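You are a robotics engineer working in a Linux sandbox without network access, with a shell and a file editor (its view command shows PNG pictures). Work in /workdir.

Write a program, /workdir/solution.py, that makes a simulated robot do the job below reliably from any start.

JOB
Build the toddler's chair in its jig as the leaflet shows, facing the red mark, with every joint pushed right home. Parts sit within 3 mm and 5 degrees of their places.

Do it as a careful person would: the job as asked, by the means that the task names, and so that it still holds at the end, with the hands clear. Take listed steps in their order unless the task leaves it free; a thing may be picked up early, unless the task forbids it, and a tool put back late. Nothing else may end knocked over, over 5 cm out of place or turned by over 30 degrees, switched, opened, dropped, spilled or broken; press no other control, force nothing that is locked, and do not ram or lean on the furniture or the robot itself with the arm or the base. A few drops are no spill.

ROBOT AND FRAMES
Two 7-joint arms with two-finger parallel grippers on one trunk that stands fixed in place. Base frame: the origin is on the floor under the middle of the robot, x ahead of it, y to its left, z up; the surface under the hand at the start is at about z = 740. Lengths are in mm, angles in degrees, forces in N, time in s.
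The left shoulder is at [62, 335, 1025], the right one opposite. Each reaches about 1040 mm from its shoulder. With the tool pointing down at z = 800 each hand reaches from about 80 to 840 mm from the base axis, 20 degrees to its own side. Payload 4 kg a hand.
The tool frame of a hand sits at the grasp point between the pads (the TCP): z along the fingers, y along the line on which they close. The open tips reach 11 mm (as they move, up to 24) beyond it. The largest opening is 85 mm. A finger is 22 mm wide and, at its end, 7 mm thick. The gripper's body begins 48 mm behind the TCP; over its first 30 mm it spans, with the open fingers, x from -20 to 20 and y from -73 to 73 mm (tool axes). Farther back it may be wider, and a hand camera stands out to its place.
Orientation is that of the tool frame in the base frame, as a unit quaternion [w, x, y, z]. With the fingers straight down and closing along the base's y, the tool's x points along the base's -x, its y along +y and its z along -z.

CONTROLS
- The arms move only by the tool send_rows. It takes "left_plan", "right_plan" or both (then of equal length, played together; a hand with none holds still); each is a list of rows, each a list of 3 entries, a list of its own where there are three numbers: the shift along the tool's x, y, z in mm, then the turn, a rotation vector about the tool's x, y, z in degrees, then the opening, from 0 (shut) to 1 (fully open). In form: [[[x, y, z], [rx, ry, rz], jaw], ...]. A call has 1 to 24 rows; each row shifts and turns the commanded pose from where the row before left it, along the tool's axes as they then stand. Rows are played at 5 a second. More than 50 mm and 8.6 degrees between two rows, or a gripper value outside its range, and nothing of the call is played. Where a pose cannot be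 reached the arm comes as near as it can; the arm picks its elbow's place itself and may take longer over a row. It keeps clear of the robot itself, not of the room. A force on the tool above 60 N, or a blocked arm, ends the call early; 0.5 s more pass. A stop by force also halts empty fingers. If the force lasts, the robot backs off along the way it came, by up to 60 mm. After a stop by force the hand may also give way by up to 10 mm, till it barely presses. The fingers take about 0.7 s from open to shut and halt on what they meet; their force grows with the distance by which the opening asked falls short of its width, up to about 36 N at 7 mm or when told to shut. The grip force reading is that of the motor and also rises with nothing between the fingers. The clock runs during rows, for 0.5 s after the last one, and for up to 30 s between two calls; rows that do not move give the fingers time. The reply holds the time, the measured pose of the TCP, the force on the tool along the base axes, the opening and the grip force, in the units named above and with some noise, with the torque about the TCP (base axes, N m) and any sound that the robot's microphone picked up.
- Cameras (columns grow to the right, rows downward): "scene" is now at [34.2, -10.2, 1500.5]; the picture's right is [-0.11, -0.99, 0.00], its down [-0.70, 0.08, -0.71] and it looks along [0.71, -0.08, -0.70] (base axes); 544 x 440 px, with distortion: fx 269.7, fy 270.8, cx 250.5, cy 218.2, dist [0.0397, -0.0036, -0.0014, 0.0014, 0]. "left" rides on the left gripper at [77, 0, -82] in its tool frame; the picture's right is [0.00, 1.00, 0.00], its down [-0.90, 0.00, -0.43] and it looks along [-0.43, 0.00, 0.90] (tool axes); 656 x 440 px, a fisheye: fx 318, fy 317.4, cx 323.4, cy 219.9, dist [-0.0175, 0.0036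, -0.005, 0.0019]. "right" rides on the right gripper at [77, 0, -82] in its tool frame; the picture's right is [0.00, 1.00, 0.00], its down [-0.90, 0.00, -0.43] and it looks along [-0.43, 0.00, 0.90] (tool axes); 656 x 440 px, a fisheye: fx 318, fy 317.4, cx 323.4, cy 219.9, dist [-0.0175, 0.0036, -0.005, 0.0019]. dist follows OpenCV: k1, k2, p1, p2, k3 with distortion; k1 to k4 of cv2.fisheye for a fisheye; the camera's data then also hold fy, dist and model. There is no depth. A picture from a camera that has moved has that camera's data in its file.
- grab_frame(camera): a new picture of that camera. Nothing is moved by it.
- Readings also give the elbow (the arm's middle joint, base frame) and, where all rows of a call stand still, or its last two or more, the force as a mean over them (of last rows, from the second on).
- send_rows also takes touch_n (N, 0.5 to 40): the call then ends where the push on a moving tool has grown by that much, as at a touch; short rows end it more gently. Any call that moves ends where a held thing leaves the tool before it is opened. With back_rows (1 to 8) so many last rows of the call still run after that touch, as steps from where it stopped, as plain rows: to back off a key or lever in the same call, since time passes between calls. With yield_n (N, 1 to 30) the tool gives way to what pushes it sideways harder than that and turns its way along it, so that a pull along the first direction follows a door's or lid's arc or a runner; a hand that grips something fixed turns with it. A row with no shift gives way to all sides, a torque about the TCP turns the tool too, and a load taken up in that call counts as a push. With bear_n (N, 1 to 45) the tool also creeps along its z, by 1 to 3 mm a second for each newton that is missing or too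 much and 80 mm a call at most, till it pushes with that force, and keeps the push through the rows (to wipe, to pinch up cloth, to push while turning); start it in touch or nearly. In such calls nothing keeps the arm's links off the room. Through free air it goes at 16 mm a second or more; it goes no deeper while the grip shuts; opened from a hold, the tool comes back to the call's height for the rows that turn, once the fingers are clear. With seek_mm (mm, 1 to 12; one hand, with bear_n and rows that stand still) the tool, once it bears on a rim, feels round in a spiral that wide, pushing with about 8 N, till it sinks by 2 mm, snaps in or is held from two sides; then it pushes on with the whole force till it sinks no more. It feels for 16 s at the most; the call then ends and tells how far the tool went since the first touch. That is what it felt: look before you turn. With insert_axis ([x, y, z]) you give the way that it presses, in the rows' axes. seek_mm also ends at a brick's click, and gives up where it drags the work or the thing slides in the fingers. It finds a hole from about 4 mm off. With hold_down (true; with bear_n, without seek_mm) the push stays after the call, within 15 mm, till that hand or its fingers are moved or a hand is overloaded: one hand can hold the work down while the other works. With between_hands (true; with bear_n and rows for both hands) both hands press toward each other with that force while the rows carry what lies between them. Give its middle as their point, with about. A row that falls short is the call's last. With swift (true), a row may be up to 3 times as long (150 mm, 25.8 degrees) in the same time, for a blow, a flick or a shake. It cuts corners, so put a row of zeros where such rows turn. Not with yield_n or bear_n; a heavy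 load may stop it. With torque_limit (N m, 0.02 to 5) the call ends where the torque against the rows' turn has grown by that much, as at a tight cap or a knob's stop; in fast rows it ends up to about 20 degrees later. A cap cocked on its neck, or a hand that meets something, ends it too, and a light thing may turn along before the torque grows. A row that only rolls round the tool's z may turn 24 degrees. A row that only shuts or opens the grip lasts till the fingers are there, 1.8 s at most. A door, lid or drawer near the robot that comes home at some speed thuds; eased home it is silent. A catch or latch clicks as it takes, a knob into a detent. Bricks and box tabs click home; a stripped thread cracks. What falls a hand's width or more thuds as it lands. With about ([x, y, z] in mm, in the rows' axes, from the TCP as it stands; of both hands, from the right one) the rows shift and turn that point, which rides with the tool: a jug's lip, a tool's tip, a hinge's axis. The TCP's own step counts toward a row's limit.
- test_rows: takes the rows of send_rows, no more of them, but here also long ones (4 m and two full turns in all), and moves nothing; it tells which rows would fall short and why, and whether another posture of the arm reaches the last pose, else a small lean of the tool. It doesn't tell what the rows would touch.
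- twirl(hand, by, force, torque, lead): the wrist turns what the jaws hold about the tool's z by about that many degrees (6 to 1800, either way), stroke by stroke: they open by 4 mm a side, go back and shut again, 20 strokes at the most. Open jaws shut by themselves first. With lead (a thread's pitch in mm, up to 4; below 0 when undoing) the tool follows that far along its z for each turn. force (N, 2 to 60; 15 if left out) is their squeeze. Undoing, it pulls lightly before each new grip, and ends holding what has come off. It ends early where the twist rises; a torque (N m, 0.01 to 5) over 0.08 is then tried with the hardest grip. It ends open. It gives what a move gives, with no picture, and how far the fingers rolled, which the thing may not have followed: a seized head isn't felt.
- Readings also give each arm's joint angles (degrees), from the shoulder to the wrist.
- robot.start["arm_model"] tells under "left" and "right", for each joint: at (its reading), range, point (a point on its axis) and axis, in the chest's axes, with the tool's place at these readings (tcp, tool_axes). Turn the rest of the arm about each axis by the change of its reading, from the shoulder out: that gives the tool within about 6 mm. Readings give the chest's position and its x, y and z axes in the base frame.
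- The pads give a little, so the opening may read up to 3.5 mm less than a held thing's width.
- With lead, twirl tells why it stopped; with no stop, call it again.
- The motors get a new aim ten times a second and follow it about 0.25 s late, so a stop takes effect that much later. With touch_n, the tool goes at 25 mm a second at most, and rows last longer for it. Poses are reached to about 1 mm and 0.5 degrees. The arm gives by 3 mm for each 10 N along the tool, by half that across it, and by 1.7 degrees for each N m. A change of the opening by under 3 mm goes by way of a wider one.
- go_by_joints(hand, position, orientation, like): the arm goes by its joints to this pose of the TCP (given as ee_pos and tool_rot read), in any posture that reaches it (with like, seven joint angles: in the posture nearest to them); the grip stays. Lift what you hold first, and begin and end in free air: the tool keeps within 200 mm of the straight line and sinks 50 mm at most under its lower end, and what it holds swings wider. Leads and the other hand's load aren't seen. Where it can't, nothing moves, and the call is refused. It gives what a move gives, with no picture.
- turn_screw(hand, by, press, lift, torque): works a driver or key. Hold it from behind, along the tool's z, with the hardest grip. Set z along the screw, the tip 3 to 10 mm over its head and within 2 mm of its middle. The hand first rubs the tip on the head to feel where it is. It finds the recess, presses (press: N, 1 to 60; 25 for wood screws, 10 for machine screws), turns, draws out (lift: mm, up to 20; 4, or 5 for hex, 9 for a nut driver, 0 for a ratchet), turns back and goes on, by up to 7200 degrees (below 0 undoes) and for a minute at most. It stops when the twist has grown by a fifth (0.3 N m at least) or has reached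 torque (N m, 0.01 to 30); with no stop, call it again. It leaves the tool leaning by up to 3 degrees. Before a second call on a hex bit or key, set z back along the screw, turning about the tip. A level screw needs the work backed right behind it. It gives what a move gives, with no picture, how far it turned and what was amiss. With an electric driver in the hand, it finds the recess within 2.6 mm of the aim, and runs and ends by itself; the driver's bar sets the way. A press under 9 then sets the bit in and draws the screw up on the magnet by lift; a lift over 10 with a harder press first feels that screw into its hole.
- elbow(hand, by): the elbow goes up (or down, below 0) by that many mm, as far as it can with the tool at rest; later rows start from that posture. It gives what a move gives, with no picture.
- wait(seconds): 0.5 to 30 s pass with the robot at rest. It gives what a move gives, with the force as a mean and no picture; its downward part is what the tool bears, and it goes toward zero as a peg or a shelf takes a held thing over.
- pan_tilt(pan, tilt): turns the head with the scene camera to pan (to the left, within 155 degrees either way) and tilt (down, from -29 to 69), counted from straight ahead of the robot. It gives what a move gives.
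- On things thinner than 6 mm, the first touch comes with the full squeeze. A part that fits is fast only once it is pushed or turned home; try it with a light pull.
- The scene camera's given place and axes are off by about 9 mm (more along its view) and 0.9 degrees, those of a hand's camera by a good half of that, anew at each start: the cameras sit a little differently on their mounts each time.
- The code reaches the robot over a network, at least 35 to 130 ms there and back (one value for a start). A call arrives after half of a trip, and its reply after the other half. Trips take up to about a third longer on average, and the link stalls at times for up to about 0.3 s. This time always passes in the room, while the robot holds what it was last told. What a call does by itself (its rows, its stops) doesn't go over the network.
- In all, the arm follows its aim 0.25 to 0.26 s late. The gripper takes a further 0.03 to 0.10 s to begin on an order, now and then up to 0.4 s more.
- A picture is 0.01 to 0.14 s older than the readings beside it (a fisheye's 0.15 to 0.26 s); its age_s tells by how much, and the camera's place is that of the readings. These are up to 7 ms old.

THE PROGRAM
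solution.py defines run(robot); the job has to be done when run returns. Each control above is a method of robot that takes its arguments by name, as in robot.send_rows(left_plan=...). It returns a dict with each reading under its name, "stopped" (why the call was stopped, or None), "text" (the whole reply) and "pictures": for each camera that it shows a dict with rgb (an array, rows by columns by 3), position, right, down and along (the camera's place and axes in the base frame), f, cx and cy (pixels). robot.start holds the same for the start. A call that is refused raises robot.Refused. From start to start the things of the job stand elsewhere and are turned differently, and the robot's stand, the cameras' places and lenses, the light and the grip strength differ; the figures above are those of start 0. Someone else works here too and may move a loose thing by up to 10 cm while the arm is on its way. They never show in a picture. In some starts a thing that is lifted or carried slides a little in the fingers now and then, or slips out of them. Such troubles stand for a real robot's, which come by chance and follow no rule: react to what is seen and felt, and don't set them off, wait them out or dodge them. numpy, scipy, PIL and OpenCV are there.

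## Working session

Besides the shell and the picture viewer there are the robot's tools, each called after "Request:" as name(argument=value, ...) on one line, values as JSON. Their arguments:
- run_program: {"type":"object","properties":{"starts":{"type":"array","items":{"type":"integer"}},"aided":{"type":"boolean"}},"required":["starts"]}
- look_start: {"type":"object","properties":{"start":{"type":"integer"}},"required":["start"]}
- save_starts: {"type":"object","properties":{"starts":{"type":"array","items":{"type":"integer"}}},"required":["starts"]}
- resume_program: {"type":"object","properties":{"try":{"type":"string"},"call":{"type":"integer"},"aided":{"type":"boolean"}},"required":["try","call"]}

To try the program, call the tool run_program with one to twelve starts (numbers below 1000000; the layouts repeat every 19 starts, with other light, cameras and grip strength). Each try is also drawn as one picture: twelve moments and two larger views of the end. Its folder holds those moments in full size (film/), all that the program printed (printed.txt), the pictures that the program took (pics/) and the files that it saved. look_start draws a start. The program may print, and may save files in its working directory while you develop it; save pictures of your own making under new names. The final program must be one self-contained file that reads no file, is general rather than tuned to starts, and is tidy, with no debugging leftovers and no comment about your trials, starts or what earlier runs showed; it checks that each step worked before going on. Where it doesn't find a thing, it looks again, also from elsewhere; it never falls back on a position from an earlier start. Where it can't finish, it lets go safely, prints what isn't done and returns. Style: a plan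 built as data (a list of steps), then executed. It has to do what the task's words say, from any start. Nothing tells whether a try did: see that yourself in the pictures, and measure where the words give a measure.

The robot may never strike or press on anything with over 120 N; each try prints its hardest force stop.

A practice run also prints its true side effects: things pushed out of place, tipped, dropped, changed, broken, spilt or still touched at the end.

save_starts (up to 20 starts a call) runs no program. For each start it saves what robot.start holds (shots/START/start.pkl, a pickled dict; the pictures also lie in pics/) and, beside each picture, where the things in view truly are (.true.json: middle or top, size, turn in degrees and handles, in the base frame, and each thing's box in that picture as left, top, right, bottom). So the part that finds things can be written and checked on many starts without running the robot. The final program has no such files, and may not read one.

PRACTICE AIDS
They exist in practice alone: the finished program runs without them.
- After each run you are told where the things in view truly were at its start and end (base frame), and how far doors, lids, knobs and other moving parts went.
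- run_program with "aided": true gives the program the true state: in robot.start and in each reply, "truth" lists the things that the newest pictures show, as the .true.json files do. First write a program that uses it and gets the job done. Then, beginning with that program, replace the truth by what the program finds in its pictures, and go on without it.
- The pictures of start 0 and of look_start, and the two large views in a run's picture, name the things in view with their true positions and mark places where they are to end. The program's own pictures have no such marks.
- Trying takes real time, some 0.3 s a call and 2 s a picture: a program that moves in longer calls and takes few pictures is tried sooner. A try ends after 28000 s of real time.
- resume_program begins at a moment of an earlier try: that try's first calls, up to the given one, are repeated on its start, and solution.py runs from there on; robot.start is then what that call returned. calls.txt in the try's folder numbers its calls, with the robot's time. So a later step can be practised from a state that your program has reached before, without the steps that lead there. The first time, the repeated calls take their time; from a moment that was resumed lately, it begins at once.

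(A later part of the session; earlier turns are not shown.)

```bash
cd /workdir && ls src dev && wc -l src/* && cat src/c_vision.py
```

```text
dev:
ba0.py
base0.py
cal_all.py
cam0.py
ed.py
ends.py
final.py
h.py
ins.py
m0.py
main_pull.py
main_survey.py
mk.py
mkstates.py
mont.py
plot_layouts.py
rec.py
relief.py
show.sh
t1.py
t10.py
t11.py
t12.py
t13.py
t14.py
t15.py
t16.py
t17.py
t18.py
t19.py
t2.py
t20.py
t21.py
t22.py
t23.py
t24.py
t25.py
t26.py
t27.py
t28.py
t29.py
t3.py
t30.py
t31.py
t32.py
t33.py
t34.py
t35.py
t36.py
t4.py
t40.py
t41.py
t42.py
t43.py
t44.py
t45.py
t46.py
t47.py
t48.py
t48b.py
t49.py
t5.py
t50.py
t51.py
t52.py
t53.py
t54.py
t55.py
t56.py
t57.py
t6.py
t7.py
t8.py
t9.py

src:
a_geometry.py
b_parts.py
c_vision.py
d_search.py
e_reach.py
f_hand.py
h_grasp.py
i_look.py
j_build.py
k_plan.py
   221 src/a_geometry.py
   117 src/b_parts.py
   314 src/c_vision.py
   335 src/d_search.py
    89 src/e_reach.py
   331 src/f_hand.py
   533 src/h_grasp.py
   187 src/i_look.py
   465 src/j_build.py
    89 src/k_plan.py
  2681 total
# ---------------------------------------------------------------------------- seeing

CAMERA = shift(77, 0, -82) @ turn(y=-25.47)
MOUNT_SPREAD = [6, 6, 12, 1, 1, 1]


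def finger_reach(opening):
    """How far the finger tips stand beyond the TCP."""
    return float(np.interp(opening, [0, 25, 50, 70, 85], [24.3, 24.0, 21.0, 16.5, 11.0]))


def finger_pieces(opening):
    """Pad, knuckle and linkage of both fingers, and the palm, in the tool frame."""
    half, tip = opening / 2, finger_reach(opening)
    elbow_y, elbow_z = (np.interp(opening, [0, 85], ends) for ends in ([64, 73], [-68, -92]))
    linkage = np.vstack([box(17, (half + 3, half + 32), (tip - 52, tip - 45)),
                         box(20, (5, 20), (-85, -70)), box(17, (20, elbow_y), (elbow_z - 5, elbow_z + 5))])
    side = [box(11, (half, half + 7), (tip - 38, tip)),
            box(8, (half + 6, half + 14), (tip - 38, tip - 6)),
            box(14, (half + 1, half + 18), (tip - 50, tip - 38)), linkage]
    return side + [piece * [1, -1, 1] for piece in side] + [box(20, 25, (-100, -49))]


@functools.cache
def finger_shape(opening, spacing=6):
    return Shape(finger_pieces(opening), spacing)


def sample(image, pixels):
    """The image read between its pixels; zero outside."""
    flat = np.asarray(pixels, np.float32).reshape(-1, 2)
    padded = np.resize(flat, (-(-len(flat) // 512) or 1, 512, 2))
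    values = cv2.remap(image, padded, None, cv2.INTER_LINEAR)
    return values.reshape(-1, *image.shape[2:])[:len(flat)].reshape(*pixels.shape[:-1], *image.shape[2:])


def edge_field(tone):
    """Edge strength from 0 to 1, times the cosine and sine of twice the edge's direction."""
    gx, gy = (cv2.Scharr(tone, -1, *order, scale=1 / 32) for order in ((1, 0), (0, 1)))
    xx, yy, xy = (gx * gx).sum(2), (gy * gy).sum(2), (gx * gy).sum(2)
    return np.dstack([xx - yy, 2 * xy]) / (xx + yy + 0.05 ** 2)[..., None]


def on_edges(field, pixels, normal):
    """How well pixels with these normals lie on the edges of an edge field, from -1 to 1."""
    edges, nx, ny = sample(field, pixels), normal[..., 0], normal[..., 1]
    return edges[..., 0] * (nx * nx - ny * ny) + edges[..., 1] * 2 * nx * ny


class Mount:
    """The error of a hand camera's given place, as a shift and turn in its own axes."""

    def __init__(self):
        self.error = np.zeros(6)


class View:
    """One picture of a hand's fisheye camera."""

    def __init__(self, picture, mount, tool, opening):
        self.mount, self.tool = mount, tool
        self.blockers = [Body("fingers", finger_shape(round(opening)), tool)]
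        self.given = tool @ CAMERA
        axes = np.transpose([picture["right"], picture["down"], picture["along"]])
        self.given[:3, :3] = Rotation.from_matrix(axes).as_matrix()
        self.focal = np.array([picture["f"], picture["fy"]])
        self.centre = np.array([picture["cx"], picture["cy"]])
        self.lens = np.r_[picture["dist"][::-1], 1.0]
        self.rgb = picture["rgb"]
        self.size = np.array(self.rgb.shape[1::-1])
        red, green, blue = cv2.split(np.log(cv2.GaussianBlur(self.rgb.astype(np.float32), (0, 0), 0.7) + 60))
        self.tone = np.dstack([0.45 * red + 0.85 * green + 0.2 * blue, red - blue, 1.5 * (red - green)])

    @property
    def pose(self):
        return self.given @ nudge(self.mount.error)

    @property
    def eye(self):
        return self.pose[:3, 3]

    def project(self, points):
        seen = apply(inverse(self.pose), points)
        off_axis = np.hypot(seen[..., 0], seen[..., 1]) + 1e-9
        angle = np.minimum(np.arctan2(off_axis, seen[..., 2]), 1.5)
        scale = angle * np.polyval(self.lens, angle * angle) / off_axis
        return seen[..., :2] * scale[..., None] * self.focal + self.centre

    def rays(self, pixels):
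        seen = (pixels - self.centre) / self.focal
        angle = radius = norm(seen, axis=-1, keepdims=True)
        for _ in range(3):
            angle = radius / np.polyval(self.lens, angle * angle)
        return np.concatenate([unit(seen) * np.sin(angle), np.cos(angle)], -1) @ self.pose[:3, :3].T

    def draw(self, points, along):
        """Pixels of points on edges that run as along says, and the edges' normals there."""
        pixels = self.project(points)
        return pixels, unit(self.project(points + 0.5 * along) - pixels)[..., ::-1] * [1, -1]

    def within(self, pixels, margin=4):
        return (((pixels > margin) & (pixels < self.size - 1 - margin)).all(-1)
                & (norm(pixels - self.centre, axis=-1) < self.size[0] / 2 - margin))

    def sees(self, points, bodies=()):
        """Which points are in the picture and hidden neither by the hands nor by the bodies."""
        seen, eye = self.within(self.project(points)), self.eye
        for body in [*bodies, *self.blockers]:
            if seen.any():
                seen[seen] = ~body.hides(eye, points[seen])
        return seen

    def clear(self):
        """One where the picture shows the room, zero on the fingers and beyond the lens."""
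        clear = np.float32(self.within(np.stack(np.meshgrid(*map(np.arange, self.size)), -1)))
        for piece in pieces_of(self.blockers):
            pixels = self.project((piece[:, None] + piece).reshape(-1, 3) / 2)
            if self.within(pixels, -40).any():
                cv2.fillConvexPoly(clear, cv2.convexHull(pixels.astype(np.int32)), 0)
        return cv2.erode(clear, np.ones((9, 9)))

    def tint(self):
        """Red over green and red over blue, as logarithms, beyond the grey of the table."""
        rgb = cv2.GaussianBlur(self.rgb.astype(np.float32), (0, 0), 0.8) + 8
        tint = np.log(rgb[..., :1] / rgb[..., 1:])
        lit = tint[(self.clear > 0) & (abs(rgb.mean(2) - 140) < 95)]
        grey = np.median(lit[lit[:, 1] <= np.median(lit[:, 1])], axis=0)
        return cv2.split(tint - np.minimum(grey, np.float32([0.22, 0.45])))

    def wood(self):
        """From zero to one, how much each pixel has the colour of the chair's parts."""
        over_green, over_blue = self.tint()
        return np.clip((over_green + over_blue / 2 - 0.25) / 0.35, 0, 1)

    def red(self):
        over_green, over_blue = self.tint()
        return np.clip((over_green - 0.6 * over_blue - 0.1) / 0.15, 0, 1)


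@functools.lru_cache(16)
def blurred_edges(view, blur):
    return cv2.GaussianBlur(edge_field(view.tone), (0, 0), blur)


class Outline:
    """The edges of a body that one view should show."""

    def __init__(self, view, body, others=()):
        shape, axes = body.shape, body.pose[:3, :3]
        points = apply(body.pose, shape.edge_points)
        rays = unit(points - view.eye) @ axes
        sideways = np.cross(rays, shape.edge_along)
        grazing, half_sine = (unit(sideways) * shape.edge_out).sum(1), np.sin(np.radians(shape.edge_angle / 2))
        contour = (shape.edge_angle < 180) & (abs(grazing) > half_sine)
        use = (contour | (abs(shape.edge_angle - 180) > 60)) & (norm(sideways, axis=1) > 0.25)
        use[use] = view.sees(points[use], [body, *others])
        self.view, self.pose, self.contour = view, body.pose, contour[use]
        # Outer edges are rounded, so they show a little inside the shape.
        outward = np.where(contour[:, None], unit(sideways) * np.sign(grazing)[:, None], shape.edge_out)
        inset = (shape.edge_angle < 180)[:, None] * (outward - shape.edge_out / np.maximum(half_sine, 0.5)[:, None])
        self.points, self.along = (shape.edge_points + shape.rounding * inset)[use], shape.edge_along[use]
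        # Foreshortened and distant edges count for less, and so do mere creases.
        pixels_per_mm = view.focal[0] / norm(points - view.eye, axis=1)
        self.weight = (np.minimum(norm(sideways, axis=1) * pixels_per_mm, 2.0) * np.where(contour, 1.0, 0.5))[use]
        # Edges right before the lens are matched in coarser steps than pixels.
        self.stride = np.maximum(pixels_per_mm[use, None] / 3, 1.0)

    def drawn(self, poses):
        """Pixels of the edge points and the normals there, for one pose or a stack of them."""
        axes, place = np.swapaxes(poses[..., :3, :3], -1, -2), poses[..., None, :3, 3]
        return self.view.draw(self.points @ axes + place, self.along @ axes)

    def support(self, poses, blur):
        return on_edges(blurred_edges(self.view, blur), *self.drawn(poses))

    def match(self, pose, reach):
        """Finds the picture's edge beside each edge point, within reach pixels."""
        pixels, normal = self.drawn(pose)
        step, self.normal = normal * self.stride, normal / self.stride
        offsets = np.arange(-reach - 1, reach + 1.01, 0.5)
        line = pixels[:, None] + offsets[:, None] * step[:, None]
        tangent = step[:, None, ::-1] * [1, -1]
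        profile = sum(sample(self.view.tone, line + k * tangent) for k in (-1.5, 0, 1.5)) / 3
        slope = norm(profile[:, 2:] - profile[:, :-2], axis=2)
        before, here, after, offsets = slope[:, :-2], slope[:, 1:-1], slope[:, 2:], offsets[2:-2]
        peaks = (here >= before) & (here > after) & self.view.within(line[:, 2:-2], 2)
        merit = peaks * here / (here + 0.15) * np.exp(-(offsets / reach) ** 2)
        best = np.arange(len(pixels)), merit.argmax(1)
        before, here, after = before[best], here[best], after[best]
        between = np.clip(0.25 * (after - before) / (2 * here - before - after + 1e-9), -0.5, 0.5)
        self.found = pixels + (offsets[best[1]] + between)[:, None] * step
        self.trust = peaks[best] * here ** 2 / (here ** 2 + 0.05 ** 2)

    def misses(self, pose):
        return ((self.view.project(apply(pose, self.points)) - self.found) * self.normal).sum(1)


def fit(body, views, spread, others=(), reaches=(5, 3, 2, 2), about=None, mounts=()):
    """The body moved so that its edges lie on those of the views.

    spread is how far it may be expected to shift and turn in the frame about (by default the base
    axes at its middle). The errors of the given camera mounts are fitted along with it.
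    """
    about = shift(*body.middle) if about is None else about
    spread = np.r_[spread, np.tile(MOUNT_SPREAD, len(mounts))] + 1e-4
    state = np.concatenate([np.zeros(6)] + [mount.error for mount in mounts])

    def adopt(values):
        for i, mount in enumerate(mounts, 1):
            mount.error = values[6 * i:6 * i + 6].copy()
        return about @ nudge(values[:6]) @ inverse(about) @ body.pose

    def misses(values):
        pose = adopt(values)
        return np.concatenate([outline.misses(pose) for outline in outlines])

    for i, reach in enumerate(reaches):
        pose = adopt(state)
        if i % 2 == 0:
            outlines = outlines_of(body.at(pose), views, others)
        if not outlines:
            break
        for outline in outlines:
            outline.match(pose, reach)
        weight = np.concatenate([outline.weight * outline.trust for outline in outlines]) / 2
        miss = misses(state)
        slopes = np.transpose([(misses(state + 0.01 * step) - miss) / 0.01 for step in np.eye(len(state))])
        change = np.zeros(len(state))
        for scale in (0.5 * reach, 0.35 * reach, 0.25 * reach):
            weighted = slopes.T * weight / (1 + ((miss + slopes @ change) / scale) ** 2)
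            change = -np.linalg.solve(weighted @ slopes + np.diag(spread ** -2),
                                      weighted @ miss + state / spread ** 2)
        state = state + change
    return body.at(adopt(state))


def outlines_of(body, views, others=()):
    outlines = [Outline(view, body, others) for view in views]
    return [outline for outline in outlines if len(outline.points) > 5]


def agreement(body, views, others=()):
    """The share of the body's visible edges that the views confirm, and how much edge that is."""
    hits = total = 0.0
    for outline in outlines_of(body, views, others):
        outline.match(body.pose, 2)
        close = np.exp(-(outline.misses(body.pose) / 1.2) ** 2)
        hits += (outline.weight * outline.trust * close).sum()
        total += outline.weight.sum()
    return hits / (total + 5), total


def evidence(body, views, others=(), chance=0.35):
    """Above zero where the views confirm more of the body's edges than chance would."""
    share, amount = agreement(body, views, others)
    return (share - chance) * amount


def shade(body, views, others):
    """Counts the sights of a leg's slots or a post's groove, less the sights of plain wood where they should be."""
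    merit, yaws = 0.0, (0, 90) if body.kind == "leg" else (0,)
    for (start, end, dark), yaw, view in itertools.product(MOUTHS.get(body.kind, ()), yaws, views):
        rows = np.linspace(start, end, 9)[:, None] + np.outer([-10.5, -2.5, 0, 2.5, 10.5], [0, 1, 0])
        rows = apply(body.pose @ turn(z=yaw), rows)
        rows = rows[view.sees(rows.reshape(-1, 3), [body, *others]).reshape(-1, 5).all(1)]
        if len(rows) > 2:
            pixels, normal = view.draw(rows, unit(rows[-1, 0] - rows[0, 0]))
            tone = sample(view.tone, pixels)[..., 0]
            size = min(abs((pixels[0, 4] - pixels[0, 0]) @ normal[0, 2]), 1.5 * norm(pixels[-1, 2] - pixels[0, 2]))
            dip = np.median(tone[:, ::4].min(1) - tone[:, 1:4].min(1))
            merit += np.clip(dip / 0.15 - 1, -dark, 1) * np.clip(size / 4 - 0.75, 0, 1)
    return merit


def lengthwise(body, views, others, reach):
    """The body, or the body moved along its length if the views show its ends clearly better there."""
    merits = {}
    for coarse in 15 * np.arange(-(reach // 15), reach // 15 + 1):
        offsets = coarse + np.arange(-7.5, 7.5, 0.75)
        poses = np.array([body.pose @ shift(offset) for offset in offsets])
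        outlines = outlines_of(body.at(body.pose @ shift(coarse)), views, others)
        ends = [(outline.support(poses, 1.1) - 0.2) @ (outline.weight * (1 - outline.along[:, 0] ** 2))
                for outline in outlines]
        merits.update(zip(offsets, sum(ends) + 15 * (abs(offsets) < 4)))
    best = max(merits, key=merits.get)
    if abs(best) < 4 or merits[best] < 15 or body.kind in SQUARE:
        return body
    note('LENGTHWISE', body.kind, best, merits[best], merits[0.0])
    return fit(body.at(body.pose @ shift(best)), views, [1] * 6, others)


def settle(body, views, spread, others=(), about=None, tries=250):
    """A random search within spread for the pose with most edge support, as a start for fit."""
    chance = np.random.default_rng(1)
    about = shift(*body.middle) if about is None else about
    best = np.zeros((1, 6))
    start = inverse(about) @ body.pose
    for blur, share in ((3.0, 1.0), (2.0, 0.4), (1.1, 0.15)):
        outlines = outlines_of(body.at(about @ nudge(best[0]) @ start), views, others)
        if not outlines:
            break
        trials = np.resize(best, (tries, 6)) + chance.uniform(-share, share, (tries, 6)) * spread
        trials = np.vstack([best, trials])
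        poses = np.tile(np.eye(4), (len(trials), 1, 1))
        poses[:, :3, :3] = Rotation.from_rotvec(np.radians(trials[:, 3:])).as_matrix()
        poses[:, :3, 3] = trials[:, :3]
        merit = sum(outline.support(about @ poses @ start, blur) @ outline.weight for outline in outlines)
        best = trials[np.argsort(-merit)[:8]]
    return body.at(about @ nudge(best[0]) @ start)
```

```bash
cd /workdir && cat src/d_search.py
```

```text
# ---------------------------------------------------------------------------- finding things

class TopView:
    """Level slices through a patch of the room, put together from several views."""
    CELL = 2.0

    def __init__(self, views, centre, half_size):
        self.views, self.slices = views, {}
        self.grid = self.cells(*half_size) + centre

    def cells(self, half_x, half_y):
        x, y = (self.CELL * np.arange(-(half // self.CELL), half // self.CELL + 1) for half in (half_x, half_y))
        return np.stack(np.meshgrid(x, y), -1)

    def slice_at(self, z):
        """The edges and the wood colour that the views agree on at height z."""
        z = round(z)
        if z not in self.slices:
            points = np.dstack([self.grid, np.full(self.grid.shape[:2], z)])
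            total, weights = 0.0, 0.0
            for view in self.views:
                pixels = view.project(points)
                steep = np.clip(unit(view.eye - points)[..., 2] - 0.35, 0, 1)
                weight = (sample(view.clear, pixels) * steep)[..., None]
                total += weight * np.dstack([edge_field(sample(view.tone, pixels)), sample(view.wood, pixels)])
                weights += weight
            mean = (total / (weights + 0.1)).astype(np.float32)
            mean[..., 2] **= 2
            self.slices[z] = cv2.split(mean)
        return self.slices[z]

    def search(self, body, levels, count):
        """A body that is given resting at x = y = 0, at its likeliest places."""
        colour = {"jig": 0.0, "leaflet": 0.0, "stand": 0.3}.get(body.kind, 1.0)
        period = 360 if lean_of(body.pose) > 45 else 90 if body.kind in SQUARE + ("jig", "leaflet") else 180
        span = norm(apply(body.pose, body.shape.corners)[:, :2], axis=1).max()
        cells = self.cells(span + 10, span + 10)
        sections = [np.clip(0.5 - body.distance(np.dstack([cells, np.full(cells.shape[:2], z - 2.5)])) / 3, 0, 1)
                    for z in levels]
        best, best_yaw = np.full(self.grid.shape[:2], -9.0), np.zeros(self.grid.shape[:2])
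        for yaw in np.linspace(-period / 2, period / 2, int(np.radians(period) * span / 5) + 3, endpoint=False):
            warp = cv2.getRotationMatrix2D((len(cells) // 2,) * 2, -yaw, 1)
            merit = 0.0
            for z, section in zip(levels, sections):
                inside = cv2.warpAffine(section, warp, section.shape)
                rim = cv2.dilate(inside, np.ones((7, 7))) - inside
                edges = edge_field(np.dstack([0.15 * inside] * 2))
                kernels = [*cv2.split(edges / norm(edges, axis=2).sum()),
                           colour * (inside / inside.sum() - 0.5 * rim / rim.sum())]
                merit += sum(cv2.filter2D(layer, -1, kernel, borderType=cv2.BORDER_CONSTANT)
                             for layer, kernel in zip(self.slice_at(z), kernels)) / len(levels)
            best_yaw[merit > best] = yaw
            best = np.maximum(best, merit)
        peaks = np.argwhere(best == cv2.dilate(best, np.ones((13, 13))))
        peaks = sorted(map(tuple, peaks), key=lambda cell: -best[cell])[:count]
        return [body.at(shift(*self.grid[cell]) @ turn(z=best_yaw[cell]) @ body.pose) for cell in peaks]


def mean_colour(points, views, layer, bodies=()):
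    """The mean of a colour layer of the views over those of the points that they see."""
    values = [sample(getattr(view, layer), view.project(points))[view.sees(points, bodies)] for view in views]
    values = np.concatenate(values)
    return values.sum() / (len(values) + 1)


def facing_the_mark(jig, views):
    """The jig turned so that its -x side has the red mark, and how red that side is."""
    mark = np.array([(x, y, PLATE + 1) for x in (-128, -118, -108) for y in range(-45, 46, 5)])
    turned = [jig.at(jig.pose @ turn(z=yaw)) for yaw in (0, 90, 180, 270)]
    redness = [mean_colour(apply(body.pose, mark), views, "red") for body in turned]
    return turned[int(np.argmax(redness))], max(redness)


def find_jig(views):
    """The jig as the best single view shows it, or None."""
    found, best = None, 0.3
    for view in views:
        sought = part("jig", shift(z=TABLE_Z))
        levels = [TABLE_Z + PLATE + SOCKET]
        for jig in TopView([view], (620, 0), (360, 560)).search(sought, levels, 2):
            jig = fit(jig, [view], [10, 10, 10, 1, 1, 5])
            jig, redness = facing_the_mark(jig, [view])
            merit, amount = agreement(jig, [view])
            if redness > 0.1 and merit * amount / (amount + 100) > best:
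                found, best = jig.at(levelled(jig.pose, TABLE_Z)), merit * amount / (amount + 100)
    return found


def calibrate(jig, views):
    """Sets the errors of the cameras' mounts so that all views agree on the jig, and returns it."""
    mounts = list(dict.fromkeys(view.mount for view in views))
    spread = np.r_[20, 20, 1, 5, np.tile(MOUNT_SPREAD, len(mounts))]

    def adopt(values):
        for mount, error in zip(mounts, values[4:].reshape(-1, 6)):
            mount.error = error.copy()
        return jig.pose @ shift(*values[:3]) @ turn(z=values[3])

    def misses(values):
        pose = adopt(values)
        off = [(view.project(apply(pose, points)) - pixels).ravel() for view, points, pixels in marks]
        return np.concatenate(off + [values / spread])

    for reach in (18, 8):
        marks = []
        for view in views:
            seen = settle(jig, [view], [reach, reach, 1.5 * reach, 0, 0, 2], tries=600)
            seen = fit(seen, [view], [10, 10, 10, 1, 1, 3])
            points = Outline(view, seen).points[::10]
            marks.append((view, points, view.project(apply(seen.pose, points))))
        start = np.concatenate([np.zeros(4)] + [mount.error for mount in mounts])
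        jig = jig.at(adopt(least_squares(misses, start, loss="soft_l1", x_scale=spread).x))
    return fit(jig, views, [5, 5, 1, 0, 0, 2], reaches=(4, 3, 2, 2), mounts=mounts)


def lookalikes(body):
    """The body and those that rest as it does and differ from it only in slots, grooves or pins."""
    options = [body]
    if body.kind in MOUTHS:
        options += [body.at(body.pose @ turn(z=yaw)) for yaw in (90, 180, 270)]
    if body.kind == "leg":
        options += [leg.at(leg.pose @ shift(z=LEG_HEIGHT) @ turn(y=180)) for leg in options]
    if body.kind in ("plain rail", "pinned rail"):
        options.append(part("plain rail" if body.kind == "pinned rail" else "pinned rail", body.pose))
        if lean_of(body.pose) > 45:
            options.append(part("pinned rail", body.pose @ shift(z=RAIL_HEIGHT) @ turn(y=180)))
    return options


def likeness(body, views, others):
    """The edges of a post's groove are easily taken for its outline, so they count for little."""
    return shade(body, views, others) + evidence(body, views, others) / (150 if body.kind == "post" else 25)


def identify(body, views, others, margin=0.0):
    """The body, or a lookalike of it that the views bear out better by that margin."""
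    options = lookalikes(body)
    if len(options) == 1:
        return body
    return max(options, key=lambda option: likeness(option, views, others) + margin * (option is body))


def in_doubt(body, views, others):
    """Whether the views leave it open which way round a leg or a post lies."""
    merits = sorted(likeness(option, views, others) for option in lookalikes(body) if body.kind in MOUTHS)
    return bool(merits) and merits[-1] - merits[-2] < (0.8 if body.kind == "post" else 1.2)


def find_kit(views, jig):
    """The parts of the kit and their holders, as far as the views show them."""
    top = TopView(views, (jig.middle[0] + 130, jig.middle[1]), (370, 600))
    found = []
    for kind, count, foot in KIT:
        sought, levels = part(kind, shift(z=TABLE_Z + foot)), OUTLINE_LEVELS[kind]
        stands = [body for body in found if body.kind == "stand" and kind in ("post", "peg")]
        rivals = [body for body in [jig, *found] if body not in stands]
        options = []
        for body in top.search(sought, TABLE_Z + foot + np.array(levels), count + 16):
            held = all(stand.distance(body.pose[:3, 3] + 10 * UP) < -8 for stand in stands)
            if len(options) < count + 4 and held and not any(map(body.overlaps, rivals)):
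                body = identify(fit(body, views, [4, 4, 0, 0, 0, 4], found), views, found)
                body = fit(body, views, [2, 2, 0, 0, 0, 2], found, (2, 2))
                options.append((evidence(body, views, found), body))
        chosen = []
        for merit, body in sorted(options, key=lambda option: -option[0]):
            if len(chosen) < count and merit > 10 and body.kind == kind and not any(map(body.overlaps, chosen)):
                chosen.append(body)
        found += chosen
    slats = [body for body in found if body.kind == "slat"]
    if slats:
        rack = part("rack", levelled(slats[0].pose, TABLE_Z))
        rack.pose[:2, 3] = np.mean([slat.middle[:2] for slat in slats], 0)
        found.append(rack)
    return found


def find_wall(views, jig):
    """The wall along the table's right edge, which is the strongest long line on that side."""
    top = TopView(views, (jig.middle[0] + 150, jig.middle[1] - 600), (320, 300))
    lines = -top.slice_at(TABLE_Z)[0].mean(1)
    edge = top.grid[lines > 0.75 * lines.max(), 0, 1].max()
    return part("wall", shift(jig.middle[0], edge - 8))


def resting(kind, attitude, z):
    """A part in that attitude on a surface at height z, with its middle over x = y = 0."""
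    pose = attitude @ shift(*-SHAPES[kind].middle)
    return part(kind, shift(z=z - apply(pose, SHAPES[kind].corners)[:, 2].min()) @ pose)


def dropped(body, others, most):
    """The body let down by so much at the most, till it rests on the table or on one of the others."""
    points = apply(body.pose, probes_of(body.shape))
    least, most, fall = min(gap_to(points, others, 1), 0) - 0.2, min(most, points[:, 2].min() - TABLE_Z), 0.0
    while fall < most and gap_to(points - (fall + 0.5) * UP, others, 1) > least:
        fall += 0.5
    return body.at(shift(z=-min(fall, most)) @ body.pose)


def at_rest(body, views, others):
    """The body set on what bears it; flat on one side if it leans on nothing or the views allow that."""
    sides = np.vstack([body.pose[:3, :3].T, -body.pose[:3, :3].T])
    tilt = Rotation.align_vectors([UP], [sides[sides[:, 2].argmax()]])[0].as_rotvec(degrees=True)
    flat = dropped(body.at(shift(*body.middle) @ turn(*tilt) @ shift(*-body.middle) @ body.pose), others, 6)
    flat = fit(flat, views, [3, 3, 0, 0, 0, 3], others)
    alone = gap_to(apply(body.pose, probes_of(body.shape)), others, 8) > 6
    loss = agreement(body, views, others)[0] - agreement(flat, views, others)[0]
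    return flat if norm(tilt) < 25 and loss < 0.06 + 0.14 * alone else dropped(body, others, 4)


def strokes_in(view, mask):
    """The rays to both ends of the longest straight edges that a view shows within a mask."""
    layers = [cv2.normalize(layer, None, 0, 255, cv2.NORM_MINMAX, cv2.CV_8U) for layer in cv2.split(view.tone)[:2]]
    found = [cv2.createLineSegmentDetector().detect(layer)[0] for layer in layers]
    ends = np.vstack([np.zeros((1, 1, 4))] + [lines for lines in found if lines is not None]).reshape(-1, 2, 2)
    within = sample(mask, np.linspace(ends[:, 0], ends[:, 1], 9)).mean(0)
    length = norm(ends[:, 1] - ends[:, 0], axis=1) * (within - 0.3)
    return view.rays(ends[np.argsort(-length)[:min(80, (length > 6).sum())]])


class Clues:
    """The edges in several views that no known body explains."""

    def __init__(self, views, known):
        self.views, self.known, self.fields, self.strokes = views, known, {}, {}
        for view in views:
            fresh = view.clear * (cv2.dilate(view.wood, np.ones((7, 7))) > 0.5)
            for outline in (Outline(view, body, known) for body in known if body.kind != "wall"):
                pixels, normal = outline.drawn(outline.pose)
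                ends = pixels[:, None] + normal[:, None, ::-1] * [[2, -2], [-2, 2]]
                cv2.polylines(fresh, np.round(ends).astype(np.int32), False, 0.1, 3)
            self.fields[view] = cv2.GaussianBlur(edge_field(view.tone) * fresh[..., None], (0, 0), 1.5)
            self.strokes[view] = strokes_in(view, fresh)

    def support(self, views, points, along):
        return np.array([on_edges(self.fields[view], *view.draw(points, along)) for view in views])

    def crossings(self, one, other):
        """The ends of the lines in space that a stroke in one view and a stroke in the other could both show."""
        rays, others = self.strokes[one], self.strokes[other]
        planes, own = (unit(np.cross(ends[:, 0], ends[:, 1])) for ends in (others, rays))
        depth = planes @ (other.eye - one.eye) / (rays @ planes.T + 1e-9)
        ends = one.eye + np.moveaxis(depth, 2, 0)[..., None] * rays
        off_middle = norm(unit(ends.mean(2) - other.eye) - unit(others.mean(1))[:, None], axis=2)
        overlap = off_middle < 0.7 * norm(others[:, :1] - others[:, 1:], axis=2)
        in_reach = ((ends > [250, -720, TABLE_Z - 3]) & (ends < [1100, 720, TABLE_Z + 320])).all((2, 3))
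        length = norm(ends[:, :, 1] - ends[:, :, 0], axis=2)
        return ends[overlap & in_reach & (length < 260) & (abs(planes @ own.T) < 0.99)]

    def lines(self, count):
        """The middles and directions of the best borne out straight edges in space."""
        pairs = itertools.permutations(self.views, 2)
        ends = np.vstack([np.zeros((0, 2, 3))] + [self.crossings(*pair) for pair in pairs])
        ends = ends[ends[:, :, 2].mean(1) > TABLE_Z + 4]
        points, along = np.linspace(ends[:, 0], ends[:, 1], 7, axis=1), unit(ends[:, 1:] - ends[:, :1])
        support = np.sort(self.support(self.views, points, along).mean(2), axis=0)[-4:]
        merit = support[:-1].sum(0) * norm(ends[:, 1] - ends[:, 0], axis=1) ** 0.3
        chosen = []
        for i in np.argsort(-merit)[:40 * count]:
            middle = points[i, 3]
            new = all(norm(middle - other) > 40 or norm(np.cross(middle - other, way)) > 6 for other, way in chosen)
            if len(chosen) < count and new and gap_to(points[i, 3:4], self.known, 5) > 3:
                chosen.append((middle, along[i, 0]))
        return chosen

    def guesses(self, kind, count, tries=900):
        """Places for a part in any attitude, each with one of its long edges on such a line; the best first."""
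        shape, chance, axis = SHAPES[kind], np.random.default_rng(3), UP if kind in SQUARE else np.eye(3)[0]
        anchors = shape.edge_points[(abs(shape.edge_along @ axis) > 0.99) & (shape.edge_angle < 110)]
        sharp = np.flatnonzero(shape.edge_angle < 140)
        marks, found = chance.choice(sharp, 70), []
        for middle, way in self.lines(3 * count):
            onto = Rotation.concatenate([Rotation.align_vectors([sign * way], [axis])[0] for sign in (1, -1)])
            rolls = Rotation.from_rotvec(np.outer(chance.uniform(0, 2 * np.pi, tries), way))
            axes = (rolls * onto[np.arange(tries) % 2]).inv().as_matrix()
            places = middle - chance.choice(anchors, tries)[:, None] @ axes
            views = sorted((view for view in self.views if view.sees(middle[None], self.known)[0]),
                           key=lambda view: norm(view.eye - middle))[:5]
            support = self.support(views, shape.edge_points[marks] @ axes + places, shape.edge_along[marks] @ axes)
            if len(views) > 1:
                merits = support.mean(2).sum(0) / (len(views) + 1)
                pose = shift(*places[merits.argmax(), 0])
                pose[:3, :3] = axes[merits.argmax()].T
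                found.append((merits.max(), part(kind, pose)))
        return [body for _, body in sorted(found, key=lambda guess: -guess[0])[:count]]


def refit(body, views, others, scope=1.0):
    """The body fitted from a rough guess, free to shift and turn in every way."""
    spread = scope * np.array([5, 5, 6, 6, 6, 20] if body.kind in SQUARE else [6, 6, 6, 20, 6, 4])
    body = settle(body, views, spread, others, body.pose @ shift(*body.shape.middle), int(600 * scope ** 3))
    return fit(body, views, [4] * 6, others)


def track_down(body, views, known, leniency):
    """The part near a rough guess, and the evidence that a wooden part of that kind is there."""
    seen = fit(identify(refit(body, views, known), views, known), views, [2] * 6, known, (2, 2))
    wooden = mean_colour(apply(seen.pose, seen.shape.skin), views, "wood", known) > 0.3
    if wooden and seen.kind == body.kind and not any(seen.overlaps(other, 0.05 + leniency / 10) for other in known):
        return seen, evidence(seen, views, known, 0.45 - 0.03 * leniency)
    return body, -np.inf


def find_stray(lost, views, known, leniency=0):
    """A part that may stand, lie or lean anywhere; None if the views do not show it.

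    With more leniency, fainter edges will do, and the part may have pushed a known one out of its way.
    """
    track = functools.partial(track_down, views=views, known=known, leniency=leniency)
    options = [track(lost)]
    if options[0][1] < 30 or agreement(options[0][0], views, known)[0] < 0.63:
        options += map(track, Clues(views, known).guesses(lost.kind, 8 + len(views)))
        options.sort(key=lambda option: -option[1])
        options += [track(body) for body, _ in options[:3]]
    found, merit = max(options, key=lambda option: option[1])
    if merit < 25 or agreement(found, views, known)[0] < 0.56 - 0.03 * leniency:
        return None
    return at_rest(lengthwise(found, views, known, 100), views, known)


def clashes(body, known):
    """The known parts that cannot be where they are thought to be if the body is at its place."""
    return [other for other in known if other.kind in HOLDS and other.overlaps(body)]


def find_in_stand(lost, holders, views, known):
    """A post or a peg that the views show in one of the stand's free holes, or None."""
    for holder in holders:
        if holder.kind == lost.kind and not clashes(holder, known):
            seen = fit(identify(holder, views, known), views, [1.5, 1.5, 0, 0, 0, 2], known)
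            if evidence(seen, views, known, 0.45) > 5:
                return seen
    return None
```

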